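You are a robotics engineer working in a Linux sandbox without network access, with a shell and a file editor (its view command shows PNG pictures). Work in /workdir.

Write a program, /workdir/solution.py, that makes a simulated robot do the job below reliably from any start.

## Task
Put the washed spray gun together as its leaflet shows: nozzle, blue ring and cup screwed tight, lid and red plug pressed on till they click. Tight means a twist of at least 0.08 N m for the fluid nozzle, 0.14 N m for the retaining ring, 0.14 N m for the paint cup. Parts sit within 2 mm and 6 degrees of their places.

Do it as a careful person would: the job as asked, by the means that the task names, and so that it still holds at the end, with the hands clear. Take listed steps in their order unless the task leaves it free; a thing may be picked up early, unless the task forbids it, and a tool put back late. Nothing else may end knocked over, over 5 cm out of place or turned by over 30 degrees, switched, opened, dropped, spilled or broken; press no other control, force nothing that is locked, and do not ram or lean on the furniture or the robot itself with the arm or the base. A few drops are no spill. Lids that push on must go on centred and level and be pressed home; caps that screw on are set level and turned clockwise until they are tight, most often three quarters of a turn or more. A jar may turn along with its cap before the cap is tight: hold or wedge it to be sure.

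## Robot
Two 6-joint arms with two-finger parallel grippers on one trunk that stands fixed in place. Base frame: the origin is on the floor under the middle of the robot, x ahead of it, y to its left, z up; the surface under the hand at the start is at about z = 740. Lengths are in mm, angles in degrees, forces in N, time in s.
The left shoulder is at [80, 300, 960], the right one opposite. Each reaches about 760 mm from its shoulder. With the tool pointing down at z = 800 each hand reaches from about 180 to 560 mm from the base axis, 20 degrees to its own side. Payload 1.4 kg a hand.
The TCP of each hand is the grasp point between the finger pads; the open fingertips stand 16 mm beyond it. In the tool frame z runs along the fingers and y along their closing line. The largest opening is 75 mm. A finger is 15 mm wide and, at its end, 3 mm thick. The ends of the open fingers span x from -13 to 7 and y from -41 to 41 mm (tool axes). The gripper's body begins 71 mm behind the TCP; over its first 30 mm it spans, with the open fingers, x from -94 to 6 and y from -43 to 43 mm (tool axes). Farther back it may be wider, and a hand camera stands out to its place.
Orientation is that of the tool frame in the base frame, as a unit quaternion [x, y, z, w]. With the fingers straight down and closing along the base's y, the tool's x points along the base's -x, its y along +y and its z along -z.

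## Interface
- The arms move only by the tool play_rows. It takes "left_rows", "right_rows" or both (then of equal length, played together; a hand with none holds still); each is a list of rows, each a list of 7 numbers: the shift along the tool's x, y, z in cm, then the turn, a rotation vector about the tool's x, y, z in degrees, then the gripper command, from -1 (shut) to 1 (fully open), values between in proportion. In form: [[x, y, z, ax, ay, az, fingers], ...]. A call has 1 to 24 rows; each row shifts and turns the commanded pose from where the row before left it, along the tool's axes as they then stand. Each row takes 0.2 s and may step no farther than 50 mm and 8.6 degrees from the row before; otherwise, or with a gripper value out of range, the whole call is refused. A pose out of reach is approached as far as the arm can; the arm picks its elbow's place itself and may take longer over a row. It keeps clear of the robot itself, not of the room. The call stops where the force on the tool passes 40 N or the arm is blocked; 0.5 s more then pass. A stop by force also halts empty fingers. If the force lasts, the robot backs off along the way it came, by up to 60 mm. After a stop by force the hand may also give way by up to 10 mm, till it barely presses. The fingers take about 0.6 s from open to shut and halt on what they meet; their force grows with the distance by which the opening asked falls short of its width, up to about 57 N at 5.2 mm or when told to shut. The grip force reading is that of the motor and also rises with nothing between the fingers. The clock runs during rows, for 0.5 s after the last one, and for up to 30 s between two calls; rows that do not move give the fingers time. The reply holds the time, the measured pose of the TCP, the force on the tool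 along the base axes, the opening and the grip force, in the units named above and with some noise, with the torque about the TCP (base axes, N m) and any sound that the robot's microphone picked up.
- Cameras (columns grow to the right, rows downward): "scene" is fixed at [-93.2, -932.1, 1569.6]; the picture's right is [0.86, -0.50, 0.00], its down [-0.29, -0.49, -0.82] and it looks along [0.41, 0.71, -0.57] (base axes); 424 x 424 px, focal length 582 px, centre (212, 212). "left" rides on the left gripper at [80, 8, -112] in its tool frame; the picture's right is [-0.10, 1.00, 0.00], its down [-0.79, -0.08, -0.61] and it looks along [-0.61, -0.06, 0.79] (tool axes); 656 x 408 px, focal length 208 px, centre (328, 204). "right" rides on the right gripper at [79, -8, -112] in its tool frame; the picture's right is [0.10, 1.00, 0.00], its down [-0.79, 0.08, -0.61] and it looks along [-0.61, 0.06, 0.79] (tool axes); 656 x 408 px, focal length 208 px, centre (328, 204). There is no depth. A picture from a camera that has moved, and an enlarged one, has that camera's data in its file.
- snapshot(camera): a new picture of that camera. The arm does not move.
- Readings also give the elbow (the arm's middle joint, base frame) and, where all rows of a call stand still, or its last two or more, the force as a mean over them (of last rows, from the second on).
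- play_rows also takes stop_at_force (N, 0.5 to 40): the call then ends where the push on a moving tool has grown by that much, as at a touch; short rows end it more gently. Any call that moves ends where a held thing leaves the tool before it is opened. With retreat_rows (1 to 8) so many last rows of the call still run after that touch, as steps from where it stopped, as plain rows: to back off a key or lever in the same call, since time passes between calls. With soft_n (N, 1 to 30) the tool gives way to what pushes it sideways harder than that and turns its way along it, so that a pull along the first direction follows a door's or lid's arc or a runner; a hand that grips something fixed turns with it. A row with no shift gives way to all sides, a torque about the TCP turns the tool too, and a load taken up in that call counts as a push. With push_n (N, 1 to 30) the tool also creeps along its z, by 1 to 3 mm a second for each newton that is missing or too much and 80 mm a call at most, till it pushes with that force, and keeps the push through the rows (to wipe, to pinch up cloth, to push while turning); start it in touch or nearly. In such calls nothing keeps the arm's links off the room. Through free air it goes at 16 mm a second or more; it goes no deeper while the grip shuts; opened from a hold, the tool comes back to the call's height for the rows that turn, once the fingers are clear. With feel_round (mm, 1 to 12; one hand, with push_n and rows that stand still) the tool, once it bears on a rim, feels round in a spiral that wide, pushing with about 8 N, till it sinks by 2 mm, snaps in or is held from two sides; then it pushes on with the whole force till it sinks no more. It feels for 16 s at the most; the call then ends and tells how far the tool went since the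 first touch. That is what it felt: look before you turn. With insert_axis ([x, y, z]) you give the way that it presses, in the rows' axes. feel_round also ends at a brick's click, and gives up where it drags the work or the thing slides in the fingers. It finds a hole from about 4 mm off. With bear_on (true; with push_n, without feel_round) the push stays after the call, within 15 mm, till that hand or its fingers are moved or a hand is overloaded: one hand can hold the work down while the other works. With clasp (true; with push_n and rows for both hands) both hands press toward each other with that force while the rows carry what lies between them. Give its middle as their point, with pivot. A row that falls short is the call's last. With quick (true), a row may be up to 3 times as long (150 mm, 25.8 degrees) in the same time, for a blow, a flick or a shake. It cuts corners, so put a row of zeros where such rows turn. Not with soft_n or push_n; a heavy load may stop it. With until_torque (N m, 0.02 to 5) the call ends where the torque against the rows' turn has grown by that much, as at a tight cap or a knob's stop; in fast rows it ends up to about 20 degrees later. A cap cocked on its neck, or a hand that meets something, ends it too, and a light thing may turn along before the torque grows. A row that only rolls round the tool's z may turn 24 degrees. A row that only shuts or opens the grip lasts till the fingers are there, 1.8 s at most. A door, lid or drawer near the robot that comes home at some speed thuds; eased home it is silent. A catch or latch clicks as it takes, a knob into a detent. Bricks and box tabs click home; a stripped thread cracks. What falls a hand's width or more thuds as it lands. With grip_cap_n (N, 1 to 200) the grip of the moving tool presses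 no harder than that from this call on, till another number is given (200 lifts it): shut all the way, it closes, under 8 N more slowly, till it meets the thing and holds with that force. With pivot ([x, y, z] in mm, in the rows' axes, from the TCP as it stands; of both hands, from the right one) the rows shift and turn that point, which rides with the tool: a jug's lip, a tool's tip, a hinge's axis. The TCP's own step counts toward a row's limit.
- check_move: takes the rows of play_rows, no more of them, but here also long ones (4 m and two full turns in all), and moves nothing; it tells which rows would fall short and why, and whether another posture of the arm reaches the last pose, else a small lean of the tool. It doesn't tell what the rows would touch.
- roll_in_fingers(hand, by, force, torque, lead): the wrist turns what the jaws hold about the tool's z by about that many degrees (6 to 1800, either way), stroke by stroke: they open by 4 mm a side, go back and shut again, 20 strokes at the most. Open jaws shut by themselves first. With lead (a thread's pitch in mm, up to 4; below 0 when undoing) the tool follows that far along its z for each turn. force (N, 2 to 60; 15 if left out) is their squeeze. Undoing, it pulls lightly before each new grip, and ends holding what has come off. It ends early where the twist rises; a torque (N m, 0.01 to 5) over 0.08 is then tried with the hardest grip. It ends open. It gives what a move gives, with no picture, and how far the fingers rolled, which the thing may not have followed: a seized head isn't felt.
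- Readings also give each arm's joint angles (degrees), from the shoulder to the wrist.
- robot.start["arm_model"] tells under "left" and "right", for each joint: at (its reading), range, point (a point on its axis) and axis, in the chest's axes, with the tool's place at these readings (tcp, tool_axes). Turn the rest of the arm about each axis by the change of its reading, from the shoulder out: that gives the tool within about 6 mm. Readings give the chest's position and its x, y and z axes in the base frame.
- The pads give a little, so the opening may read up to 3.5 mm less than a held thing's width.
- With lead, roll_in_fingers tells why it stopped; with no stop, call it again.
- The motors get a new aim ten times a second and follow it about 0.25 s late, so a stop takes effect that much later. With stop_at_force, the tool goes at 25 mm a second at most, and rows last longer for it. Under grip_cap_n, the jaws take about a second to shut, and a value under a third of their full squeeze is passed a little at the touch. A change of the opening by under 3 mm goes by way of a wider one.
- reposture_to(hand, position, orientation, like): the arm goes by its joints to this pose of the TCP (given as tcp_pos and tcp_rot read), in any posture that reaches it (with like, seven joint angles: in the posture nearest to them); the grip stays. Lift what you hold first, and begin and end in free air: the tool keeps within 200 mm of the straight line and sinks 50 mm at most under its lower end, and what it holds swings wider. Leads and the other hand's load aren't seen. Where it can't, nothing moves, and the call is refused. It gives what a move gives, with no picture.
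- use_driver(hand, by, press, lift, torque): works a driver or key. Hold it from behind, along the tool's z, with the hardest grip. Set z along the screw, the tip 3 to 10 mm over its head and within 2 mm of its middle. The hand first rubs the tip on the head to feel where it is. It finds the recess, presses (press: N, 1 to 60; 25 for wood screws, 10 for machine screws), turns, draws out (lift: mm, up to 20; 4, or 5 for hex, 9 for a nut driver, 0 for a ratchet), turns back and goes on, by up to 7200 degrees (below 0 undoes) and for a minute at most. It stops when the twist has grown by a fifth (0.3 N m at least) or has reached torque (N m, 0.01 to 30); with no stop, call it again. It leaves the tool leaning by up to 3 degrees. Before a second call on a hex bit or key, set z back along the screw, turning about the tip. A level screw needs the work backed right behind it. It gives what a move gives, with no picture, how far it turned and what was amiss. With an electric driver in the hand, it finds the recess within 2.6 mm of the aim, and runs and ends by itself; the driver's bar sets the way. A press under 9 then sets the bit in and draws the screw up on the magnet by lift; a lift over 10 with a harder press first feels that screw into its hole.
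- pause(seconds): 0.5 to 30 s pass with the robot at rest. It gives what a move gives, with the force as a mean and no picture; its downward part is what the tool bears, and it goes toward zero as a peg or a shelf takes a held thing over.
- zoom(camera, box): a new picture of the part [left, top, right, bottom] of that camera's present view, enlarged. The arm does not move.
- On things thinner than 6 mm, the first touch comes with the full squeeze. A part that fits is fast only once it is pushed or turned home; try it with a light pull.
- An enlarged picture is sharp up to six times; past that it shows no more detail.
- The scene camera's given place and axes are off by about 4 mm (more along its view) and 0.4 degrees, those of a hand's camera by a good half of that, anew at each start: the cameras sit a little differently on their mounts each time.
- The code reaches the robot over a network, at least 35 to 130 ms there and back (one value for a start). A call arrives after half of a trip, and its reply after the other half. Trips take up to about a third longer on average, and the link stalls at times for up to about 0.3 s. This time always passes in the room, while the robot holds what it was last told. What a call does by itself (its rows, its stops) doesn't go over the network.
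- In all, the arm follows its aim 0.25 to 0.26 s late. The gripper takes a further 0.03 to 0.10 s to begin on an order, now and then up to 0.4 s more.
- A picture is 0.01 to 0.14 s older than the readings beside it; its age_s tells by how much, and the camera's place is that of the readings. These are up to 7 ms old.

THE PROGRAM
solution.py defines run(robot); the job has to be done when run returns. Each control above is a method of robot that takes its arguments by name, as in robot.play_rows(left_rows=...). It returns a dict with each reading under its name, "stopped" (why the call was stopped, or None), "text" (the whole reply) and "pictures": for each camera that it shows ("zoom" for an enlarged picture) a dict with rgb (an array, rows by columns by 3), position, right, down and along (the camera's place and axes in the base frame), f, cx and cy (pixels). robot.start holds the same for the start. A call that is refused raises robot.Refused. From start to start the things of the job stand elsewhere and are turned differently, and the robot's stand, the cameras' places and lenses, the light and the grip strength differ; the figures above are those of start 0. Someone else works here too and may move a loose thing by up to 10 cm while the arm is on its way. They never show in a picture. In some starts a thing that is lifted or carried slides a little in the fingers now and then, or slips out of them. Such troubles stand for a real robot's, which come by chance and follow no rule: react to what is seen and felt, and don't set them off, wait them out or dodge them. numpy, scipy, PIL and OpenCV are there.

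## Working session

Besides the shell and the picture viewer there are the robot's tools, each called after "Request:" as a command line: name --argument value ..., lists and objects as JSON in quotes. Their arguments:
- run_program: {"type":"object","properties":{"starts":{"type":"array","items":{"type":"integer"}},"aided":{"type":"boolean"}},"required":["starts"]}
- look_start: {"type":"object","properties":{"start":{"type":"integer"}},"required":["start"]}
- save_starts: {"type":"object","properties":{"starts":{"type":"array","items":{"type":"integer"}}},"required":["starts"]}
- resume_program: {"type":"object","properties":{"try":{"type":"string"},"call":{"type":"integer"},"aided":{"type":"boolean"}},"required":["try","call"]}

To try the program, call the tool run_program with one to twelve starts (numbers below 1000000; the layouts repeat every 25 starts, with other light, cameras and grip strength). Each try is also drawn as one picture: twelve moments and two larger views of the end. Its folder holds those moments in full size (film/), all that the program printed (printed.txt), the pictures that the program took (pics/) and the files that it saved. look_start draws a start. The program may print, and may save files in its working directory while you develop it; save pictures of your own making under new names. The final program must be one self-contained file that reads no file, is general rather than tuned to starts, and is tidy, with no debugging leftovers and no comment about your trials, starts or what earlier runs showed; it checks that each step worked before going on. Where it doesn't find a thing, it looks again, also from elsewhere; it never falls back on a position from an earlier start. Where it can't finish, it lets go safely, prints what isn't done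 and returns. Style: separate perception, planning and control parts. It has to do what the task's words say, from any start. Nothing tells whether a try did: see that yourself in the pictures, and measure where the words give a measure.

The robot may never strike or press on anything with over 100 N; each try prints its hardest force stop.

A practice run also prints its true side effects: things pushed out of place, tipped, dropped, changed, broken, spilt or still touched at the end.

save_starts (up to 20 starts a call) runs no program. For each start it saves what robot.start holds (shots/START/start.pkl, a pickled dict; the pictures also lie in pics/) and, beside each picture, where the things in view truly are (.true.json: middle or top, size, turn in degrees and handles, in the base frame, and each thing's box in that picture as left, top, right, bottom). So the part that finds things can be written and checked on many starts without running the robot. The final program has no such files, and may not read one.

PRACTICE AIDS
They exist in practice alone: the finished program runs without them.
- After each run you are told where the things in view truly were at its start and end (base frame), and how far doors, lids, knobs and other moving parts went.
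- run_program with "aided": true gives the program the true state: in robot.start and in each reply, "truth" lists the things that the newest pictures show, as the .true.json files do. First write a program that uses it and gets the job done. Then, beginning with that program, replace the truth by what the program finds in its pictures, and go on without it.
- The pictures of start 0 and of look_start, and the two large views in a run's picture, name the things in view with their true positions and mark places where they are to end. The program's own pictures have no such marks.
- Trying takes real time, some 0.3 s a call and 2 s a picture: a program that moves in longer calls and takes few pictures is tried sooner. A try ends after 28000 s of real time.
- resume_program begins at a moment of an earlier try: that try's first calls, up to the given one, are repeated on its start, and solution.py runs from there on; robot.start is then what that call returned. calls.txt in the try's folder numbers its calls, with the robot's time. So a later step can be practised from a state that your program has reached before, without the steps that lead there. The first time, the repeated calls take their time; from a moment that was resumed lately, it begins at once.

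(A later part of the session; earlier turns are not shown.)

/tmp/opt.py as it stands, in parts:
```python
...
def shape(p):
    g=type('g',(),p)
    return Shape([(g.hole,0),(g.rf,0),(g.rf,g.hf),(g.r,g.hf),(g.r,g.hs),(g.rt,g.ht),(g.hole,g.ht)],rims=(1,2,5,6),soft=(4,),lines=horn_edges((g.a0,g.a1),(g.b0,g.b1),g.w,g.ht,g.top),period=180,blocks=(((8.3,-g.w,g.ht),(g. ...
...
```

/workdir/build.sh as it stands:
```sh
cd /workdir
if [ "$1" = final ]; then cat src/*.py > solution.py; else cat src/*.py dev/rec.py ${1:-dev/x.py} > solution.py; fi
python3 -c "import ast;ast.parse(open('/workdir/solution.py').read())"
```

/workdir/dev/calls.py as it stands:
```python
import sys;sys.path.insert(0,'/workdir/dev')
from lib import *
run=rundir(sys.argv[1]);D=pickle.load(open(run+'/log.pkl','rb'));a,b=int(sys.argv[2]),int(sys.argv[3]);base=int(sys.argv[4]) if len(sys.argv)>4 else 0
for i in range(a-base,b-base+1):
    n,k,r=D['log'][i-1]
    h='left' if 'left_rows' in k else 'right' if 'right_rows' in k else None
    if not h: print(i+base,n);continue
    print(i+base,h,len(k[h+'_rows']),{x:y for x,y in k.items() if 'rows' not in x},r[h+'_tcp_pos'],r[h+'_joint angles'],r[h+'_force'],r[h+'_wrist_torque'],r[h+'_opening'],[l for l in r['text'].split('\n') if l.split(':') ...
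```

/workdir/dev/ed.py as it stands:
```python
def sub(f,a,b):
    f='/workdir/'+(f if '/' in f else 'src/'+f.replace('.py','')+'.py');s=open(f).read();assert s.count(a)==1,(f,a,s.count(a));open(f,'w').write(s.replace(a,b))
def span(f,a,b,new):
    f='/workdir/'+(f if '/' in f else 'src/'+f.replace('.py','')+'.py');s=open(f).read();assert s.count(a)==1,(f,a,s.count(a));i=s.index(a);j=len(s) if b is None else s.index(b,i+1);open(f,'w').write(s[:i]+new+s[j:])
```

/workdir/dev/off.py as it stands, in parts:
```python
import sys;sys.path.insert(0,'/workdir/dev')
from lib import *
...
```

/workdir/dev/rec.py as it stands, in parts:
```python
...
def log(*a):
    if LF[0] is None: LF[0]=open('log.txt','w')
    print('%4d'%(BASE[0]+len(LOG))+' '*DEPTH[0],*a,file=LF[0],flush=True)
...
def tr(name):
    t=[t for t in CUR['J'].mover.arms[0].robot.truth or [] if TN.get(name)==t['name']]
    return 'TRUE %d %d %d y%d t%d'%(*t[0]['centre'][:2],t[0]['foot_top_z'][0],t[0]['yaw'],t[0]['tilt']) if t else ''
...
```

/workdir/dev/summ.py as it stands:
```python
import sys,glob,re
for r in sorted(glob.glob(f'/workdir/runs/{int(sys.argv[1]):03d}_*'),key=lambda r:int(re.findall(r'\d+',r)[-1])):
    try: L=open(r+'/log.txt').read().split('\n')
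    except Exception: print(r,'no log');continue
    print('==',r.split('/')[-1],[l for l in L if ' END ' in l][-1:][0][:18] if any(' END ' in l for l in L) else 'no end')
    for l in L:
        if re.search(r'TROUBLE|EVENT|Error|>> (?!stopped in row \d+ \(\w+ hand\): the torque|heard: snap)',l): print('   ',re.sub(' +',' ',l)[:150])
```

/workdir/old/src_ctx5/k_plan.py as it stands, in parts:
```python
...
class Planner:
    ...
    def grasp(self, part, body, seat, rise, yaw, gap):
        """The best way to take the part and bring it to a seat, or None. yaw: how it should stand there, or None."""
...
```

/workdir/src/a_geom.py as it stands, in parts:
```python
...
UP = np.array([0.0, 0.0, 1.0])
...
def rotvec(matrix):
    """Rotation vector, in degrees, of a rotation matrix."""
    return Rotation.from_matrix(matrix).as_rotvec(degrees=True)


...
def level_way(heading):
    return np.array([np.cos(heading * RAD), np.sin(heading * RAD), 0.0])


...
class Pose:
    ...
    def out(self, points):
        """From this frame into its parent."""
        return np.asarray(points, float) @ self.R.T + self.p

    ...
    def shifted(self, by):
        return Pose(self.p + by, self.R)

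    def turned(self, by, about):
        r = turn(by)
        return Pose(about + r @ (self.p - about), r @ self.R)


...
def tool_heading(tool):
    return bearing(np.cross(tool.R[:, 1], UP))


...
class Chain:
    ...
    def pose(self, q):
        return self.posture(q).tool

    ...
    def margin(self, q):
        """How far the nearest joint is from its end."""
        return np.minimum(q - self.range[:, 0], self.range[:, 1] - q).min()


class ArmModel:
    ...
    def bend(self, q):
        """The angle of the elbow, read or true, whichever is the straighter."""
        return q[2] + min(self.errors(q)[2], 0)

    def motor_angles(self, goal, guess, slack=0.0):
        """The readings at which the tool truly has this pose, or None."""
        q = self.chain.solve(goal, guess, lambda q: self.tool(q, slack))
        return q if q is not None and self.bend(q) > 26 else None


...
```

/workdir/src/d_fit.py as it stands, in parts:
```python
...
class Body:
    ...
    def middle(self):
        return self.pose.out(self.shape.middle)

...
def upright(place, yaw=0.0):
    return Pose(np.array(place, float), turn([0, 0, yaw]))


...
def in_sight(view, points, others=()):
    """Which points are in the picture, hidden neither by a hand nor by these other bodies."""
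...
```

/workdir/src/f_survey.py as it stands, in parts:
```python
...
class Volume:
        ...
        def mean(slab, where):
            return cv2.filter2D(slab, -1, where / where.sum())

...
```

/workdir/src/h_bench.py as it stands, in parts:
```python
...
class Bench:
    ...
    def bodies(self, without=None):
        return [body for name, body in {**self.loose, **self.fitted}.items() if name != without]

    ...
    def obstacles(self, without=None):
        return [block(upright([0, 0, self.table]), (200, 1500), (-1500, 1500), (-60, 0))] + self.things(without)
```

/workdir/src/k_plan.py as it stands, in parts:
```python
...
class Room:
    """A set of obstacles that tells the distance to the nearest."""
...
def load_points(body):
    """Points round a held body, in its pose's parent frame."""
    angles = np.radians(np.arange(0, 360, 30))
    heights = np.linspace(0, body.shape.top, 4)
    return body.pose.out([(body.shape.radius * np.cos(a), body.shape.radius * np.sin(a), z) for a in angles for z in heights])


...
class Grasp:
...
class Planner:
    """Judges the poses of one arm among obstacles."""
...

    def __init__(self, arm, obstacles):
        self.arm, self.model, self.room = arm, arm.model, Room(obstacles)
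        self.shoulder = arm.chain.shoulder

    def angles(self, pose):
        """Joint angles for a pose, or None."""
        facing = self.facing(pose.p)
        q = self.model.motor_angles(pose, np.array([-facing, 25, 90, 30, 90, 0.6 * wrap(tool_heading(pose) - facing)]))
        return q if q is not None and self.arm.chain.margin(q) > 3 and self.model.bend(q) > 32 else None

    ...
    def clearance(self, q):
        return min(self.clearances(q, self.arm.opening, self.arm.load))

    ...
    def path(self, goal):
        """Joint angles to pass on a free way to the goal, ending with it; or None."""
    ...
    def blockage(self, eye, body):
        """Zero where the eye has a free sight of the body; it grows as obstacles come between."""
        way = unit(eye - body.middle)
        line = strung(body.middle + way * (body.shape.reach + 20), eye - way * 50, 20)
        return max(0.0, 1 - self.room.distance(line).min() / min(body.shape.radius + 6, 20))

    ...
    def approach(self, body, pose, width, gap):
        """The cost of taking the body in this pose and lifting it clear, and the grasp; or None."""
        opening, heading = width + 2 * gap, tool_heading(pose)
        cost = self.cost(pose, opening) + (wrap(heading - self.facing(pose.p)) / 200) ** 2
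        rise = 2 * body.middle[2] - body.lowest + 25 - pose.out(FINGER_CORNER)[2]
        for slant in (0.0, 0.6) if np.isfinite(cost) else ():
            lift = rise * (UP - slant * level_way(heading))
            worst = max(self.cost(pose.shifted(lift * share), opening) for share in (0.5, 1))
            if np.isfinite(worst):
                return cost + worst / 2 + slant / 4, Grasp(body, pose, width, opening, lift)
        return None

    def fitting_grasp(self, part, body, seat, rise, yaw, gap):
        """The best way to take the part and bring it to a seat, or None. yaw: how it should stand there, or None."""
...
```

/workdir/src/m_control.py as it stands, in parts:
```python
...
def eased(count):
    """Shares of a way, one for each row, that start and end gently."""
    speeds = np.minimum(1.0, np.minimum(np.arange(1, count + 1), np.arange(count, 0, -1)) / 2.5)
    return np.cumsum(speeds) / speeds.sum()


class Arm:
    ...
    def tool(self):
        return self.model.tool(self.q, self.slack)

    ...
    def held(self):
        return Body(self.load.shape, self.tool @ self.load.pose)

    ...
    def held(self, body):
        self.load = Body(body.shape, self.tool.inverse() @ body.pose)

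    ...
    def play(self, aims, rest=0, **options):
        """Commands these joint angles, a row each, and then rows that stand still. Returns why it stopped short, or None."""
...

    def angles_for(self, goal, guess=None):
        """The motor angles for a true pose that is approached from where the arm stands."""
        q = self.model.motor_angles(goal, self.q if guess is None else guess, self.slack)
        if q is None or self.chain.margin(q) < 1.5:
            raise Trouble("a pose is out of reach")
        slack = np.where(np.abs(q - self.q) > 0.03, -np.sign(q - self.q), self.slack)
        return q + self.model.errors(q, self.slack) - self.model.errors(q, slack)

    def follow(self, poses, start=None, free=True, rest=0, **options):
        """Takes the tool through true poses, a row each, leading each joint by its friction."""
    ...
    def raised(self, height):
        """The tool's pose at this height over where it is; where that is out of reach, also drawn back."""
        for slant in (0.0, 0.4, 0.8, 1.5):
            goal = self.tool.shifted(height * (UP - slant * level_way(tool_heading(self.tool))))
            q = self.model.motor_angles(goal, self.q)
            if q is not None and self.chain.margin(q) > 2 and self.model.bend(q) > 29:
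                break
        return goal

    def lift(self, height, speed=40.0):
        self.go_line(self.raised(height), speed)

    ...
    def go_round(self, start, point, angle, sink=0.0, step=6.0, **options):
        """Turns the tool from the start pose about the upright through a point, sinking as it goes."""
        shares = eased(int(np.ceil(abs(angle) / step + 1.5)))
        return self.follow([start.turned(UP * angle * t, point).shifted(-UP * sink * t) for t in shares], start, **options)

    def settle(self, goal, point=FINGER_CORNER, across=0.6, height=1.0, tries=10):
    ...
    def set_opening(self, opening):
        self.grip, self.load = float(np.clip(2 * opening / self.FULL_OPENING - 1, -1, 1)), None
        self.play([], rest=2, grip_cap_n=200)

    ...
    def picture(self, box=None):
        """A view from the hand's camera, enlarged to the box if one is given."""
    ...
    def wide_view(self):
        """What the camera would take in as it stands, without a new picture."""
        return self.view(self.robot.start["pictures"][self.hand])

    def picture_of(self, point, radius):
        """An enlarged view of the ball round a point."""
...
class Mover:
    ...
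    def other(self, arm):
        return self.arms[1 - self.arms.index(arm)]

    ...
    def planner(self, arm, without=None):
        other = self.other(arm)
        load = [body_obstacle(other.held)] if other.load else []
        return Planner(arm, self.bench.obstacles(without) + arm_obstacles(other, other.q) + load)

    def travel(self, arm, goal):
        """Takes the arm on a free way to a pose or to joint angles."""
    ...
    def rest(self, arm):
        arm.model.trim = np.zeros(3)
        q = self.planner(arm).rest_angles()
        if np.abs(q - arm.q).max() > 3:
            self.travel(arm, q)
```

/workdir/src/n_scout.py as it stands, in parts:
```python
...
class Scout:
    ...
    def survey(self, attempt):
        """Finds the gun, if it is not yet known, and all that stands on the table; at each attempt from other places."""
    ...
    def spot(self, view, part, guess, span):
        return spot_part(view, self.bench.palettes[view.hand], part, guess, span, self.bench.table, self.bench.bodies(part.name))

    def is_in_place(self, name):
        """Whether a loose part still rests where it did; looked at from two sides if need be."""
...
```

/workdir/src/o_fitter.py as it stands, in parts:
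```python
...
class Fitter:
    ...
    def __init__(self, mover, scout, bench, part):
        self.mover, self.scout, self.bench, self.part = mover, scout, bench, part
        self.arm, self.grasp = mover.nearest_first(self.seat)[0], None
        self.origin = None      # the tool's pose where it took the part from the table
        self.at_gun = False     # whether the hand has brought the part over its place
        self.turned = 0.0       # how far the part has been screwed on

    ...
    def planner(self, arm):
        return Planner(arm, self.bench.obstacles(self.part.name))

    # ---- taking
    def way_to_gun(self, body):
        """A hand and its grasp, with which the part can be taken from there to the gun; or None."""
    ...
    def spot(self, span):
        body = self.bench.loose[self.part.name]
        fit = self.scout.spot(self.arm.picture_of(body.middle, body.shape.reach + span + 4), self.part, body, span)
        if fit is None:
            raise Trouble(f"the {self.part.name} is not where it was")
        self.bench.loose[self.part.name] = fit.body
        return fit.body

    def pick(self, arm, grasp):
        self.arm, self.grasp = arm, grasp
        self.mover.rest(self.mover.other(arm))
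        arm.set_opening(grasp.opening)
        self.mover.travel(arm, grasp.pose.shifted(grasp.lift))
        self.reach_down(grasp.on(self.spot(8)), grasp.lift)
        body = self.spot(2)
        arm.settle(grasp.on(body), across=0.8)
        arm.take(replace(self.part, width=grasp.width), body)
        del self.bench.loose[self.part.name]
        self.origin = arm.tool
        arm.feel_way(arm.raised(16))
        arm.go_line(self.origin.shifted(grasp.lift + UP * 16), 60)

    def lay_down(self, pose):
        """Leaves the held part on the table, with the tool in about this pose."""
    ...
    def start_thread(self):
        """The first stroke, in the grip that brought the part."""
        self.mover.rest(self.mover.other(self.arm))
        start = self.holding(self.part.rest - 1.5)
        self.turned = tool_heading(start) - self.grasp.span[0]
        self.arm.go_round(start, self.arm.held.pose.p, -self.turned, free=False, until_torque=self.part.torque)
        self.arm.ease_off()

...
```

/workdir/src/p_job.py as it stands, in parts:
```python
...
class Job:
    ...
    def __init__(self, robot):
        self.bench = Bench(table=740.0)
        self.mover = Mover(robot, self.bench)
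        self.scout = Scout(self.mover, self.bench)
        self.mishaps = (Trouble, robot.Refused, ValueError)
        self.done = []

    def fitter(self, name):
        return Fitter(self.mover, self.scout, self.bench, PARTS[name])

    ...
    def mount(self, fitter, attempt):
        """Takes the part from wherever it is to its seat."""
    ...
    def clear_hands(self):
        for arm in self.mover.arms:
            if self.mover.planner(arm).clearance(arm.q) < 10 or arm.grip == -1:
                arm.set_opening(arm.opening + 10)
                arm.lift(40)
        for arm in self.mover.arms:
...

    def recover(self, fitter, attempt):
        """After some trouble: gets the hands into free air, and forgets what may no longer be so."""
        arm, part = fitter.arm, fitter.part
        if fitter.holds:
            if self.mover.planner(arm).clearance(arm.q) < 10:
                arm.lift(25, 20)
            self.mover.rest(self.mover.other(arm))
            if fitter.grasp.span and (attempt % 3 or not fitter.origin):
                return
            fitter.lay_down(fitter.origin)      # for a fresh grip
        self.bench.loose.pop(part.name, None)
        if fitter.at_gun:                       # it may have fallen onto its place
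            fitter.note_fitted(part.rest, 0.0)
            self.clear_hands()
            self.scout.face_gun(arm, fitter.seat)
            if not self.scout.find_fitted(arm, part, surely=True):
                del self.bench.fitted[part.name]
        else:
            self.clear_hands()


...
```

```bash
cd /workdir && python3 - <<'E'
import sys;sys.path.insert(0,'/workdir/dev')
from ed import *
sub('k_plan','''    def __init__(self, arm, obstacles):
        self.arm, self.model, self.room = arm, arm.model, Room(obstacles)
        self.shoulder = arm.chain.shoulder
''','''    def __init__(self, arm, obstacles, tried=()):
        self.arm, self.model, self.room = arm, arm.model, Room(obstacles)
        self.shoulder = arm.chain.shoulder
        self.tried = tried      # poses of the tool in grasps that came to nothing
''')
sub('k_plan','''            if np.isfinite(worst):
                return cost + worst / 2 + slant / 4, Grasp(body, pose, width, opening, lift)
''','''            if np.isfinite(worst):
                cost += min(self.blockage(pose.out(self.model.mount().p) + lift / 2, body), 1)
                cost += sum(0.4 for other in self.tried if np.linalg.norm(rotvec(other.R @ pose.R.T)) < 15)
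                return cost + worst / 2 + slant / 4, Grasp(body, pose, width, opening, lift)
''')
sub('o_fitter','''        return Planner(arm, self.bench.obstacles(self.part.name))
''','''        return Planner(arm, self.bench.obstacles(self.part.name), self.tried)
''')
sub('o_fitter','''        self.origin = None      # the tool's pose where it took the part from the table
''','''        self.tried = []         # the tool's pose in each grasp so far
        self.origin = None      # the tool's pose where it took the part from the table
''')
sub('o_fitter','''        body = self.bench.loose[self.part.name]
        fit = self.scout.spot(self.arm.picture_of(body.middle, body.shape.reach + span + 4), self.part, body, span)
''','''        """The loose part as the hand sees it now; as it was last seen, if it is hidden from there."""
        body = self.bench.loose[self.part.name]
        if in_sight(self.arm.wide_view(), load_points(body), self.bench.bodies(self.part.name)).mean() < 0.5:
            return body
        fit = self.scout.spot(self.arm.picture_of(body.middle, body.shape.reach + span + 4), self.part, body, span)
''')
sub('o_fitter','''        self.arm, self.grasp = arm, grasp
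        self.mover.rest''','''        self.arm, self.grasp = arm, grasp
        self.tried.append(grasp.pose)
        self.mover.rest''')
sub('m_control','''        """Turns the tool from the start pose about the upright through a point, sinking as it goes."""
        shares = eased(int(np.ceil(abs(angle) / step + 1.5)))
        return self.follow([start.turned(UP * angle * t, point).shifted(-UP * sink * t) for t in shares], start, **options)
''','''        """Turns the tool from the start pose about the upright through a point, sinking as it goes, as far as it reaches."""
        poses = [start.turned(UP * angle * t, point).shifted(-UP * sink * t) for t in eased(int(np.ceil(abs(angle) / step + 1.5)))]
        return self.follow(list(itertools.takewhile(self.reaches, poses)), start, **options)
''')
sub('m_control','''            q = self.model.motor_angles(goal, self.q)
            if q is not None and self.chain.margin(q) > 2 and self.model.bend(q) > 29:
                break
''','''            if self.reaches(goal):
                break
''')
sub('m_control','''    def angles_for(self, goal, guess=None):''','''    def reaches(self, pose):
        q = self.model.motor_angles(pose, self.q)
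        return q is not None and self.chain.margin(q) > 2 and self.model.bend(q) > 29

    def angles_for(self, goal, guess=None):''')
sub('o_fitter','''        self.turned = tool_heading(start) - self.grasp.span[0]
        self.arm.go_round(start, self.arm.held.pose.p, -self.turned, free=False, until_torque=self.part.torque)
''','''        self.arm.go_round(start, self.arm.held.pose.p, self.grasp.span[0] - tool_heading(start), free=False, until_torque=self.part.torque)
        self.turned = max(tool_heading(start) - tool_heading(self.arm.tool), 0.0)
''')
sub('p_job','(attempt % 3 or not fitter.origin)','(attempt % 2 or not fitter.origin)')
E
cat dev/xtip.py; grep -n -A14 "MOUNT nozzle 0" runs/040_start60/log.txt | tail -3; grep -A8 " 182  bring" runs/040_start60/log.txt | cut -c1-200
```

```text
RESUME=None
def tip(J,name,heading,angle=75,height=35,shift=(0,0)):
    F=J.fitter(name);b=J.bench
    if not F.choose_grasp(b.loose[name]): log('no grasp',name);return
    F.pick();a=F.arm;held=a.held;P=J.mover.planner(a)
    for ang,dh,up in itertools.product((angle,60),(0,30,-30,60,-60,90,-90,180),(0,20,40)):
        pose=a.tool.turned(np.cross(UP,level_way(heading+dh))*ang,held.middle)
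        pose=pose.shifted(np.array([*shift,b.table+held.shape.reach+height+up-held.middle[2]]))
        q=P.angles(pose)
        if q is not None and P.clearance(q)>5 and P.path(q): break
    else: log('no tip',name);F.put_back();return
    J.mover.travel(a,q);a.set_opening(F.part.width+20);a.play([],rest=8);a.lift(40);a.picture();log('TIPPED',name,heading+dh,ang,tr(name))
    J.mover.rest(a)
def camtest(J):
    a=J.mover.arms[0];b=J.bench;a.set_opening(10)
    for lean in (72,):
        ax=tool_axes(-20,lean);pose=Pose(np.array([0,0,0.]),ax);lens=pose.out([80,8,-112])
        pose=pose.shifted(np.array([380,270,b.table+50])-lens)
        J.mover.travel(a,pose)
        for h in range(34,2,-3):
            a.go_line(pose.shifted(UP*(h-50)),20,rest=2,free=False)
            log('cam',h,'lens %.1f tcp %.1f'%(a.tool.out([80,8,-112])[2]-b.table,a.tool.p[2]-b.table),a.force,a.torque)
            if a.force[2]>8 or a.tool.p[2]-b.table<16: break
        a.go_line(pose.shifted(UP*20))
    J.mover.rest(a)
def carry(J):
    J.scout.survey(0);s=int(abs(J.bench.loose['lid'].pose.p[0]))
    camtest(J)
    rng=np.random.default_rng(s)
    for name,shift in (('nozzle',(0,0)),('air cap',(0,0)),('ring',(0,0)),('plug',(-10,60)),('filter',(-75,0)),('cup',(-90,-50))):
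        try: tip(J,name,rng.uniform(0,360),shift=shift,height=8+22*(name in('plug','filter','cup')))
        except Trouble as e: log('!! tip',name,e);J.clear_hands()
    mark(J,'tipped')
    V=J.scout.sweep(np.zeros(3));T={t['name']:t for t in []}
    off=np.array([475,-60,921])-J.bench.places['head'].pose.p
    for a in J.mover.arms:
        J.mover.travel(a,Pose(np.array([480,SIDE[a.hand]*200,1000.]),tool_axes(0,15)));a.picture();T.update({t['name']:t for t in a.robot.truth});J.mover.rest(a)
    for name in PARTS:
        t=T.get(TN[name]);log(name,t)
        if t and t['tilt']>10:
            body=Body(PARTS[name].shape,upright(np.array(t['centre'])-off-PARTS[name].shape.middle))
            for e in (False,True):
                v=J.scout.view_of(body,14,e);log('VIEW',name,v and v.call)
Job.carry_out=carry
127- 182  bring
128- 184   aim_camera: right True heading 10 dist 330
129- 185   anchor: left [-0.27  0.12 -0.35] span 2.1 s0.53 n611
 182  bring
 184   aim_camera: right True heading 10 dist 330
 185   anchor: left [-0.27  0.12 -0.35] span 2.1 s0.53 n611
 186   anchor: right [ 0.47 -1.72  0.41] span 2.3 s0.59 n620
 186   relate: nozzle [-0.07 -0.92 20.58] tilt [-6.58  5.64] moved [ 1.9  -1.67 -2.03] s0.61 n491 TRUE 474 -60 940 y-132 t9
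 187  bring: None [ 0.05 -0.08  6.72] tilt [-0.4   0.24] F[-4.3  3.8 -1.6] T-0.03 op18.3 TRUE 475 -60 927 y-131 t0
 187  set_on
 187   line_up 3
 189    anchor: left [-0.48 -0.28 -0.16] span 4.2 s0.53 n569
```

```bash
cd /workdir && cat > dev/xtip.py <<'E'
RESUME=None
def tip(J,name,heading,angle=75,height=35,shift=(0,0)):
    F=J.fitter(name);b=J.bench
    if name not in b.loose or not J.scout.is_in_place(name): log('not there',name);return
    way=F.way_to_gun(b.loose[name])
    if not way: log('no grasp',name);return
    F.pick(*way);a=F.arm;held=a.held;P=J.mover.planner(a)
    for ang,dh,up in itertools.product((angle,60),(0,30,-30,60,-60,90,-90,180),(0,20,40)):
        pose=a.tool.turned(np.cross(UP,level_way(heading+dh))*ang,held.middle)
        pose=pose.shifted(np.array([*shift,b.table+held.shape.reach+height+up-held.middle[2]]))
        q=P.angles(pose)
        if q is not None and P.clearance(q)>5 and P.path(q): break
    else: log('no tip',name);F.lay_down(F.origin);return
    J.mover.travel(a,q);b.unknown.append(Body(held.shape,upright([*a.held.middle[:2],b.table])));a.set_opening(F.part.width+20);a.play([],rest=8);a.lift(40);a.picture();log('TIPPED',name,heading+dh,ang,tr(name))
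    J.mover.rest(a)
_carry=Job.carry_out
def carry(J):
    J.scout.survey(0);s=int(abs(J.bench.loose['lid'].pose.p[0]*100))
    rng=np.random.default_rng(s)
    for name,shift in (('nozzle',(0,0)),('air cap',(0,0)),('ring',(0,0)),('plug',(-10,60)),('filter',(-5,55)),('cup',(-70,-60))):
        if rng.uniform()<0.2: continue
        try: tip(J,name,rng.uniform(0,360),shift=shift,height=2+18*(name in('plug','filter','cup')))
        except Trouble as e: log('!! tip',name,e);J.clear_hands()
    J.bench.loose={}
    _carry(J)
Job.carry_out=carry
E
sh build.sh dev/xtip.py
```

```text
(no output)
```

Request:
run_program --starts '[75,76,77,80]' --aided true

```text
start 75: the program ran to its end; ended at 1707 s after 993 calls; force stops 0; side effects: none; picture: runs/041_start75/film.png
truly, at the start (base frame, mm): head gasket middle [455.0, 142.0, 758.0], turned -90.0 degrees; air baffle middle [368.0, 195.0, 744.0], turned -90.0 degrees; air cap middle [609.0, 91.0, 757.0], turned -103.0 degrees; stick filter middle [535.0, -235.0, 765.0], turned -90.0 degrees; paint strainer middle [372.0, -153.0, 750.0], turned -53.0 degrees; fluid nozzle middle [651.0, 167.0, 751.0], turned -76.0 degrees; retaining ring middle [553.0, 162.0, 752.0], turned -94.0 degrees; paint cup middle [535.0, -290.0, 790.0], turned -90.0 degrees; cup lid middle [330.0, -319.0, 751.0], turned -71.0 degrees; vent plug middle [620.0, -225.0, 755.0], turned -90.0 degrees; holly diamond middle [500.0, 300.0, 746.0], turned -7.0 degrees; walnut diamond middle [495.0, 370.0, 746.0], turned 5.0 degrees; walnut diamond middle [610.0, 300.0, 746.0], turned 3.0 degrees; holly diamond middle [605.0, 370.0, 746.0], turned -4.0 degrees; padauk square middle [705.0, 295.0, 746.0], turned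 -95.0 degrees; candle stand top middle [590.0, 545.0, 753.0], turned -90.0 degrees
truly, at the end (base frame, mm): head gasket middle [475.0, -60.0, 902.0], turned -140.0 degrees; air baffle middle [475.0, -60.0, 908.0], turned -113.0 degrees; air cap middle [679.0, 154.0, 755.0], turned 147.0 degrees; stick filter middle [535.0, -235.0, 765.0], turned -90.0 degrees; paint strainer middle [372.0, -153.0, 750.0], turned -53.0 degrees; fluid nozzle middle [658.0, 183.0, 747.0], turned 126.0 degrees; retaining ring middle [403.0, 173.0, 752.0], turned 23.0 degrees; paint cup middle [535.0, -288.0, 790.0], turned -87.0 degrees; cup lid middle [330.0, -319.0, 751.0], turned -71.0 degrees; vent plug middle [621.0, -225.0, 755.0], turned -90.0 degrees; walnut diamond middle [495.0, 370.0, 746.0], turned 5.0 degrees; holly diamond middle [500.0, 300.0, 746.0], turned -7.0 degrees; holly diamond middle [605.0, 370.0, 746.0], turned -4.0 degrees; walnut diamond middle [610.0, 300.0, 746.0], turned 3.0 degrees; candle stand top middle [590.0, 545.0, 753.0], turned -90.0 degrees
Could not fit the nozzle: the fingers did not get the nozzle
Could not fit the nozzle: the nozzle is not where it was
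Could not fit the nozzle: no hand can take it
Could not fit the nozzle: the nozzle is not where it was
Could not fit the nozzle: no hand can take it
Could not fit the nozzle: no hand can take it
Could not fit the nozzle: the fingers did not get the nozzle
Could not fit the nozzle: no hand can take it
Not fitted: nozzle, air cap, ring, filter, cup, strainer, lid, plug
done 2

start 76: the program ran to its end; ended at 2298 s after 1365 calls; force stops 0; side effects: none; picture: runs/041_start76/film.png
truly, at the start (base frame, mm): head gasket middle [455.0, 142.0, 758.0], turned -90.0 degrees; air baffle middle [381.0, 163.0, 744.0], turned -104.0 degrees; air cap middle [569.0, 129.0, 757.0], turned -80.0 degrees; stick filter middle [535.0, -235.0, 765.0], turned -90.0 degrees; paint strainer middle [331.0, -219.0, 750.0], turned -86.0 degrees; fluid nozzle middle [511.0, 225.0, 751.0], turned -83.0 degrees; retaining ring middle [605.0, 232.0, 752.0], turned -81.0 degrees; paint cup middle [535.0, -290.0, 790.0], turned -90.0 degrees; cup lid middle [360.0, -335.0, 751.0], turned -95.0 degrees; vent plug middle [620.0, -225.0, 755.0], turned -90.0 degrees; holly diamond middle [500.0, 300.0, 746.0], turned -7.0 degrees; walnut diamond middle [495.0, 370.0, 746.0], turned 5.0 degrees; walnut diamond middle [610.0, 300.0, 746.0], turned 3.0 degrees; holly diamond middle [605.0, 370.0, 746.0], turned -4.0 degrees; padauk square middle [705.0, 295.0, 746.0], turned -95.0 degrees; candle stand top middle [590.0, 545.0, 753.0], turned -90.0 degrees
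truly, at the end (base frame, mm): air cap middle [475.0, -60.0, 930.0], turned -90.0 degrees; stick filter middle [475.0, -145.0, 871.0], turned -68.0 degrees; paint strainer middle [331.0, -219.0, 750.0], turned -86.0 degrees; retaining ring middle [475.0, -60.0, 908.0], turned -115.0 degrees; paint cup middle [442.0, -348.0, 765.0], turned -19.0 degrees; cup lid middle [354.0, -333.0, 751.0], turned -96.0 degrees; vent plug middle [620.0, -225.0, 755.0], turned -90.0 degrees; walnut diamond middle [495.0, 370.0, 746.0], turned 5.0 degrees; holly diamond middle [500.0, 300.0, 746.0], turned -7.0 degrees; holly diamond middle [605.0, 370.0, 746.0], turned -4.0 degrees; walnut diamond middle [610.0, 300.0, 746.0], turned 3.0 degrees; candle stand top middle [590.0, 545.0, 753.0], turned -90.0 degrees
Could not fit the cup: it is not to be seen
Could not fit the cup: it is not to be seen
Could not fit the cup: it is not to be seen
Could not fit the cup: no hand can take it
Could not fit the cup: it is not to be seen
Could not fit the cup: it is not to be seen
Could not fit the cup: no hand can take it
Could not fit the cup: it is not to be seen
Not fitted: cup, strainer, lid, plug
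done 6

start 77: the program ran to its end; ended at 1857 s after 1116 calls; force stops 0; side effects: none; picture: runs/041_start77/film.png
truly, at the start (base frame, mm): head gasket middle [455.0, 142.0, 758.0], turned -90.0 degrees; air baffle middle [342.0, 75.0, 744.0], turned -121.0 degrees; air cap middle [520.0, 122.0, 757.0], turned -121.0 degrees; stick filter middle [535.0, -235.0, 765.0], turned -90.0 degrees; paint strainer middle [411.0, -245.0, 750.0], turned -89.0 degrees; fluid nozzle middle [523.0, 252.0, 751.0], turned -90.0 degrees; retaining ring middle [608.0, 123.0, 752.0], turned -123.0 degrees; paint cup middle [535.0, -290.0, 790.0], turned -90.0 degrees; cup lid middle [331.0, -303.0, 751.0], turned -83.0 degrees; vent plug middle [620.0, -225.0, 755.0], turned -90.0 degrees; holly diamond middle [500.0, 300.0, 746.0], turned -7.0 degrees; walnut diamond middle [495.0, 370.0, 746.0], turned 5.0 degrees; walnut diamond middle [610.0, 300.0, 746.0], turned 3.0 degrees; holly diamond middle [605.0, 370.0, 746.0], turned -4.0 degrees; padauk square middle [705.0, 295.0, 746.0], turned -95.0 degrees; candle stand top middle [590.0, 545.0, 753.0], turned -90.0 degrees
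truly, at the end (base frame, mm): head gasket middle [475.0, -60.0, 902.0], turned -110.0 degrees; air baffle middle [475.0, -60.0, 908.0], turned -116.0 degrees; air cap middle [475.0, -61.0, 930.0], turned -89.0 degrees; stick filter middle [535.0, -235.0, 765.0], turned -90.0 degrees; paint strainer middle [411.0, -245.0, 750.0], turned -89.0 degrees; retaining ring middle [566.0, 0.0, 752.0], turned 139.0 degrees; paint cup middle [535.0, -291.0, 790.0], turned -87.0 degrees; cup lid middle [331.0, -303.0, 751.0], turned -83.0 degrees; vent plug middle [621.0, -225.0, 755.0], turned -90.0 degrees; walnut diamond middle [495.0, 370.0, 746.0], turned 5.0 degrees; holly diamond middle [500.0, 300.0, 746.0], turned -7.0 degrees; holly diamond middle [605.0, 370.0, 746.0], turned -4.0 degrees; walnut diamond middle [610.0, 300.0, 746.0], turned 3.0 degrees; candle stand top middle [590.0, 545.0, 753.0], turned -90.0 degrees
Could not fit the ring: the part slipped out of the fingers
Could not fit the ring: it is not to be seen
Could not fit the ring: it is not to be seen
Could not fit the ring: it is not to be seen
Could not fit the ring: it is not to be seen
Could not fit the ring: it is not to be seen
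Could not fit the ring: it is not to be seen
Could not fit the ring: it is not to be seen
Not fitted: ring, filter, cup, strainer, lid, plug
done 4

start 80: the program ran to its end; ended at 2158 s after 1274 calls; force stops 0; side effects: none; picture: runs/041_start80/film.png
truly, at the start (base frame, mm): head gasket middle [455.0, 142.0, 758.0], turned -90.0 degrees; air baffle middle [340.0, 205.0, 744.0], turned -130.0 degrees; air cap middle [631.0, 118.0, 757.0], turned -99.0 degrees; stick filter middle [535.0, -235.0, 765.0], turned -90.0 degrees; paint strainer middle [331.0, -146.0, 750.0], turned -88.0 degrees; fluid nozzle middle [535.0, 191.0, 751.0], turned -117.0 degrees; retaining ring middle [543.0, 133.0, 752.0], turned -122.0 degrees; paint cup middle [535.0, -290.0, 790.0], turned -90.0 degrees; cup lid middle [421.0, -319.0, 751.0], turned -80.0 degrees; vent plug middle [620.0, -225.0, 755.0], turned -90.0 degrees; holly diamond middle [500.0, 300.0, 746.0], turned -7.0 degrees; walnut diamond middle [495.0, 370.0, 746.0], turned 5.0 degrees; walnut diamond middle [610.0, 300.0, 746.0], turned 3.0 degrees; holly diamond middle [605.0, 370.0, 746.0], turned -4.0 degrees; padauk square middle [705.0, 295.0, 746.0], turned -95.0 degrees; candle stand top middle [590.0, 545.0, 753.0], turned -90.0 degrees
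truly, at the end (base frame, mm): air cap middle [475.0, -60.0, 930.0], turned -91.0 degrees; stick filter middle [475.0, -145.0, 871.0], turned -67.0 degrees; paint strainer middle [331.0, -146.0, 750.0], turned -88.0 degrees; retaining ring middle [475.0, -60.0, 908.0], turned -146.0 degrees; cup lid middle [421.0, -319.0, 751.0], turned -80.0 degrees; vent plug middle [620.0, -225.0, 755.0], turned -90.0 degrees; walnut diamond middle [495.0, 370.0, 746.0], turned 5.0 degrees; holly diamond middle [500.0, 300.0, 746.0], turned -7.0 degrees; holly diamond middle [605.0, 370.0, 746.0], turned -4.0 degrees; walnut diamond middle [610.0, 300.0, 746.0], turned 3.0 degrees; candle stand top middle [590.0, 545.0, 753.0], turned -90.0 degrees
Could not fit the cup: it is not to be seen
Could not fit the cup: it is not to be seen
Could not fit the cup: it is not to be seen
Could not fit the cup: it is not to be seen
Could not fit the cup: it is not to be seen
Could not fit the cup: it is not to be seen
Could not fit the cup: it is not to be seen
Could not fit the cup: it is not to be seen
Not fitted: cup, strainer, lid, plug
done 6
```

```bash
cd /workdir; python3 dev/summ.py 41 | grep -v "sank and"; grep -h TIPPED runs/041*/log.txt
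```

```text
== 041_start75  993 END cpu 330 [
     388 !! TROUBLE nozzle the fingers did not get the nozzle
     483 !! TROUBLE nozzle the nozzle is not where it was
     563 !! TROUBLE nozzle no hand can take it
     643 !! TROUBLE nozzle the nozzle is not where it was
     729 !! TROUBLE nozzle no hand can take it
     815 !! TROUBLE nozzle no hand can take it
     910 !! TROUBLE nozzle the fingers did not get the nozzle
     992 !! TROUBLE nozzle no hand can take it
== 041_start76 1365 END cpu 354 [
     814 !! TROUBLE cup it is not to be seen
     897 !! TROUBLE cup it is not to be seen
     978 !! TROUBLE cup it is not to be seen
    1051 !! TROUBLE cup no hand can take it
    1129 !! TROUBLE cup it is not to be seen
    1207 !! TROUBLE cup it is not to be seen
    1287 !! TROUBLE cup no hand can take it
    1364 !! TROUBLE cup it is not to be seen
== 041_start77 1116 END cpu 259 [
     508 EVENT slip ['TRUE 566 0 740 y139 t180']
     508 >> stopped in row 1 (left hand): the held thing left the tool
     508 !! TROUBLE ring the part slipped out of the fingers
     598 !! TROUBLE ring it is not to be seen
     662 >> right hand out of reach, approached as far as the arm can: row 5 (row 5: the arm would meet the robot's body; short by 6.0 mm and 0.0 degrees)
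     685 !! TROUBLE ring it is not to be seen
     772 !! TROUBLE ring it is not to be seen
     857 !! TROUBLE ring it is not to be seen
     941 !! TROUBLE ring it is not to be seen
    1028 !! TROUBLE ring it is not to be seen
    1115 !! TROUBLE ring it is not to be seen
== 041_start80 1274 END cpu 328 [
     166 >> heard: thud
     167 >> heard: thud, thud
     711 !! TROUBLE cup it is not to be seen
     793 !! TROUBLE cup it is not to be seen
     873 !! TROUBLE cup it is not to be seen
     953 !! TROUBLE cup it is not to be seen
    1035 !! TROUBLE cup it is not to be seen
    1114 !! TROUBLE cup it is not to be seen
    1194 !! TROUBLE cup it is not to be seen
    1273 !! TROUBLE cup it is not to be seen
 106 TIPPED nozzle 482.86765245315115 60 TRUE 638 181 740 y179 t90
 125 TIPPED air cap 247.87202580613126 60 TRUE 674 158 737 y156 t96
 147 TIPPED ring 435.51844357418764 75 TRUE 556 163 807 y-62 t75
 133 TIPPED air cap 86.12050072975254 60 TRUE 535 51 729 y86 t96
 212 TIPPED cup 251.97555559459985 75 TRUE 442 -348 730 y-19 t90
  98 TIPPED ring 87.04418155320229 75 TRUE 611 81 740 y167 t0
 101 TIPPED nozzle 404.49000865372875 60 TRUE 521 181 740 y-100 t0
 147 TIPPED ring 75.5229062025287 60 TRUE 561 106 740 y-147 t0
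 169 TIPPED cup 62.199291919499046 75 TRUE 170 -146 40 y59 t90
```

```bash
cd /workdir && grep -h -B14 -A12 "EVENT slip" runs/041_start77/log.txt | cut -c1-200; python3 dev/calls.py 41_77 500 510 | cut -c1-220; grep -l "EVENT" runs/*/log.txt; grep -h "EVENT" runs/*/log.txt
```

```text
 483   relate: air cap [ 0.44 -0.62 -7.82] tilt [ 0.03 -0.64] line -0.5 moved [-0.11  0.14  0.28] s0.65 n795 TRUE 475 -61 913 y-89 t1
 483  is_seated: True  F[-3.3 -1.7 -1.5] T-0.05 op4.1 TRUE 475 -61 913 y-89 t1
 483 == mark ring call 483 t None cpu 72
 483 MOUNT ring 0
 483  all_in_place [606.5   80.08 733.92]
 485   aim_camera: left True heading -22 dist 240
 486   spot_part: ring left guess [606.5   80.08 733.92] -> [-0.73  1.65  0.39] y-0 s0.68 n450 c0.85 TRUE 611 81 740 y167 t0
 486  way_to_gun: [left Grasp(ring[606.5   80.08 733.92] y-0.0 t0.0 take -32 lean 40 open 56.0 lift [ 0.  0. 45.] put -41 span [-81.  -1.])]
 486  pick left Grasp(ring[606.5   80.08 733.92] y-0.0 t0.0 take -32 lean 40 open 56.0 lift [ 0.  0. 45.] put -41 span [-81.  -1.])
 489   spot_part: ring left guess [606.5   80.08 733.92] -> [-0.4   2.26  0.42] y0 s0.74 n405 c0.90 TRUE 611 81 740 y167 t0
 495   spot_part: ring left guess [606.09  82.33 734.34] -> [0.68 0.36 0.77] y0 s0.84 n398 c0.90 TRUE 611 81 740 y167 t0
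 505   take: op42.1 F[-0.5  0.6 -0.1]
 507  pick: None [ 136.97  140.74 -119.98] tilt [-0.01 -0.04] F[ 7.3 -1.5 -1.8] T0.01 op35.2 TRUE 575 17 737 y142 t138
 507  bring
 508   EVENT slip ['TRUE 566 0 740 y139 t180']
 508      >> stopped in row 1 (left hand): the held thing left the tool
 508   !! bring the part slipped out of the fingers
 508  !! TROUBLE ring the part slipped out of the fingers
 508 recover _ 1
 511 == mark ring call 511 t 773.8 cpu 74
 511 MOUNT ring 1
 511  survey 1
 563   find_parts _
 564    aim_camera: left True heading 17 dist 243
 565    spot_part: cup left guess [453.35 416.45 743.13] -> NONE (Fit(cup[444.74 424.94 743.08] y0.0 t0.4 s0.31 n309) c0.90) TRUE 535 -291 746 y-87 t2
 565    spot_part: cup left guess [453.35 416.45 735.13] -> NONE (Fit(cup[445.54 428.32 735.53] y0.0 t0.0 s0.28 n411) c0.90) TRUE 535 -291 746 y-87 t2
 566    aim_camera: left True heading -24 dist 240
500 left 1 {} [606.0, 85.2, 760.3] [19.5, 59.4, 0.0, 73.2, 8.0, 80.6, -8.5] [5.5, -0.9, -3.3] [0.02, 0.04, -0.02] 55.9 []
501 left 1 {} [606.3, 86.1, 760.3] [19.4, 59.4, 0.0, 73.2, 8.0, 80.9, -8.8] [1.7, -0.7, -1.7] [-0.01, 0.0, 0.03] 55.9 []
502 left 1 {} [610.3, 85.2, 764.4] [19.3, 59.5, 0.0, 72.4, 8.1, 80.6, -8.7] [-2.8, 0.7, -0.1] [-0.02, -0.08, -0.01] 55.9 []
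503 left 1 {} [606.7, 87.1, 760.3] [19.3, 59.4, 0.0, 73.2, 8.0, 80.5, -8.8] [-2.1, -0.9, -0.8] [-0.02, -0.07, 0.04] 55.9 []
504 left 1 {} [607.5, 83.0, 762.9] [19.7, 59.4, 0.0, 72.6, 8.4, 80.8, -8.7] [2.6, -0.1, -0.7] [0.01, 0.03, -0.03] 55.9 []
505 left 2 {'grip_cap_n': 20} [607.5, 83.3, 762.7] [19.6, 59.4, 0.0, 72.6, 8.4, 80.8, -8.6] [-0.5, 0.6, -0.1] [-0.02, -0.01, 0.02] 42.1 []
506 left 5 {'stop_at_force': 15.0} [608.6, 83.4, 779.5] [19.6, 57.8, 0.0, 71.5, 11.3, 80.8, -8.5] [-4.8, 1.2, -1.1] [0.01, -0.05, 0.01] 41.2 []
507 left 6 {} [608.1, 83.8, 823.1] [19.6, 53.3, 0.0, 69.6, 17.6, 80.8, -8.6] [7.3, -1.5, -1.8] [-0.03, 0.07, 0.01] 35.2 []
508 left 14 {} [607.1, 83.9, 824.2] [19.6, 52.9, 0.0, 70.2, 17.3, 80.8, -8.6] [4.3, -1.1, 0.1] [0.1, 0.06, -0.01] 20.0 []
509 left 2 {'grip_cap_n': 200} [606.6, 84.4, 823.3] [19.6, 52.9, 0.0, 70.2, 17.3, 80.8, -8.6] [-0.4, 0.3, 0.6] [0.03, -0.02, 0.01] 30.1 []
510 left 7 {} [607.4, 85.1, 860.2] [19.5, 50.4, 0.0, 66.2, 23.9, 80.8, -8.6] [-0.2, 0.0, -2.1] [-0.02, -0.04, 0.02] 30.1 []
runs/034_start11/log.txt
runs/035_start10/log.txt
runs/041_start77/log.txt
 190   EVENT slip ['TRUE 430 75 733 y55 t124']
 241   EVENT slip ['TRUE 475 -60 914 y50 t0']
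 508   EVENT slip ['TRUE 566 0 740 y139 t180']
```

```bash
cd /workdir && grep -v -E "aim_camera|anchor" runs/041_start75/log.txt | awk '$1>=370' | grep -E "nozzle|take|settle" | cut -c1-250 | head -40
```

```text
 372   spot_part: nozzle left guess [631.87 184.63 749.78] -> [ 2.29 -0.45 -0.27] y122 s0.46 n292 c0.85 TRUE 638 181 740 y179 t90
 373  way_to_gun: [left Grasp(nozzle[335.8    7.42 749.78] y8.5 t122.7 take -128 lean -38 open 31.0 lift [ 0.    0.   30.91] put -41 span [-101.   19.])]
 373  way_to_move: [left Grasp(nozzle[631.87 184.63 749.78] y121.2 t122.7 take -15 lean 40 open 31.0 lift [ 0.    0.   37.83] put 0 span []) P[337.31   9.35 755.23]]
 373  pick left Grasp(nozzle[631.87 184.63 749.78] y121.2 t122.7 take -15 lean 40 open 31.0 lift [ 0.    0.   37.83] put 0 span [])
 376   spot_part: nozzle left guess [631.87 184.63 749.78] -> [-2.11  1.49  0.46] y115 s0.47 n237 c0.83 TRUE 638 181 740 y179 t90
 382   spot_part: nozzle left guess [629.76 186.12 750.24] -> [-1.39 -0.8   0.67] y124 s0.51 n331 c0.83 TRUE 638 181 740 y179 t90
 388   !! take the fingers did not get the nozzle
 388   !! pick the fingers did not get the nozzle
 388  !! TROUBLE nozzle the fingers did not get the nozzle
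 391 == mark nozzle call 391 t 575.8 cpu 78
 391 MOUNT nozzle 1
 453    spot_part: nozzle left guess [652.97 181.44 736.14] -> NONE (Fit(nozzle[653.88 180.06 736.54] y12.5 t0.0 s0.39 n377) c0.71) TRUE 658 183 733 y126 t124
 455    spot_part: nozzle left guess [652.97 181.44 736.14] -> NONE (Fit(nozzle[663.18 173.01 736.1 ] y40.6 t0.0 s0.40 n342) c0.71) TRUE 658 183 733 y126 t124
 455    spot_fallen: nozzle [652.97 181.44 736.14] None TRUE 658 183 733 y126 t124
 458    spot_part: nozzle right guess [ 549.15 -115.17  736.14] -> NONE (Fit(nozzle[ 552.26 -118.46  736.29] y7.0 t0.0 s0.33 n370) c0.03) TRUE 658 183 733 y126 t124
 460    spot_part: nozzle right guess [ 549.15 -115.17  736.14] -> NONE (Fit(nozzle[ 542.95 -116.42  735.93] y1.6 t0.0 s0.32 n363) c0.03) TRUE 658 183 733 y126 t124
 460    spot_fallen: nozzle [ 549.15 -115.17  736.14] None TRUE 658 183 733 y126 t124
 463    spot_part: nozzle left guess [464.75 301.91 736.14] -> [15.38 -1.58  0.21] y16 s0.44 n366 c0.46 TRUE 658 183 733 y126 t124
 465    spot_part: nozzle left guess [464.75 301.91 736.14] -> [13.09 -1.35 -0.11] y18 s0.45 n371 c0.45 TRUE 658 183 733 y126 t124
 465    spot_fallen: nozzle [464.75 301.91 736.14] Fit(nozzle[480.6  310.97 763.2 ] y-48.0 t123.9 s0.51 n399.5) h-120 TRUE 658 183 733 y126 t124
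 479  way_to_gun: [left Grasp(nozzle[480.6  310.97 763.2 ] y-48.0 t123.9 take -120 lean -34 open 26.0 lift [ 0.    0.   31.46] put -6 span [-31.  19.])]
 479  pick left Grasp(nozzle[480.6  310.97 763.2 ] y-48.0 t123.9 take -120 lean -34 open 26.0 lift [ 0.    0.   31.46] put -6 span [-31.  19.])
 483   spot_part: nozzle left guess [480.6  310.97 763.2 ] -> NONE (Fit(nozzle[480.67 306.49 763.51] y-40.0 t125.0 s0.39 n292) c0.90) TRUE 658 183 733 y126 t124
 483   !! pick the nozzle is not where it was
 483  !! TROUBLE nozzle the nozzle is not where it was
 484 == mark nozzle call 484 t 759.0 cpu 122
 484 MOUNT nozzle 2
 538    spot_part: nozzle left guess [653.13 181.49 736.14] -> NONE (Fit(nozzle[652.92 181.35 736.04] y32.2 t0.0 s0.40 n377) c0.90) TRUE 658 183 733 y126 t124
 540    spot_part: nozzle left guess [653.13 181.49 736.14] -> NONE (Fit(nozzle[662.62 172.01 736.25] y43.6 t0.0 s0.39 n341) c0.90) TRUE 658 183 733 y126 t124
 540    spot_fallen: nozzle [653.13 181.49 736.14] None TRUE 658 183 733 y126 t124
 543    spot_part: nozzle right guess [ 369.2  -153.79  736.14] -> NONE (Fit(nozzle[ 367.72 -155.63  736.02] y31.9 t0.0 s0.39 n158) c0.02) TRUE 658 183 733 y126 t124
 545    spot_part: nozzle right guess [ 369.2  -153.79  736.14] -> NONE (Fit(nozzle[ 367.67 -149.94  736.43] y48.0 t0.0 s0.37 n154) c0.02) TRUE 658 183 733 y126 t124
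 545    spot_fallen: nozzle [ 369.2  -153.79  736.14] Fit(nozzle[ 355.37 -161.46  740.72] y-3.9 t29.1 s0.48 n122.5) h28 TRUE 658 183 733 y126 t124
 563  !! TROUBLE nozzle no hand can take it
 564 == mark nozzle call 564 t 909.3 cpu 156
 564 MOUNT nozzle 3
 618    spot_part: nozzle left guess [652.56 182.03 736.14] -> [ 1.07 -1.48  0.52] y32 s0.43 n372 c0.86 TRUE 658 183 733 y126 t124
 620    spot_part: nozzle left guess [652.56 182.03 736.14] -> NONE (Fit(nozzle[663.48 172.56 736.03] y40.9 t0.0 s0.37 n341) c0.86) TRUE 658 183 733 y126 t124
 620    spot_fallen: nozzle [652.56 182.03 736.14] Fit(nozzle[661.25 170.24 757.2 ] y45.9 t124.5 s0.45 n345.5) h130 TRUE 658 183 733 y126 t124
 639  way_to_gun: [left Grasp(nozzle[324.97  -7.74 749.94] y-27.5 t124.5 take 57 lean -39 open 31.0 lift [ 0.    0.   30.34] put -41 span [-101.   19.])]
```

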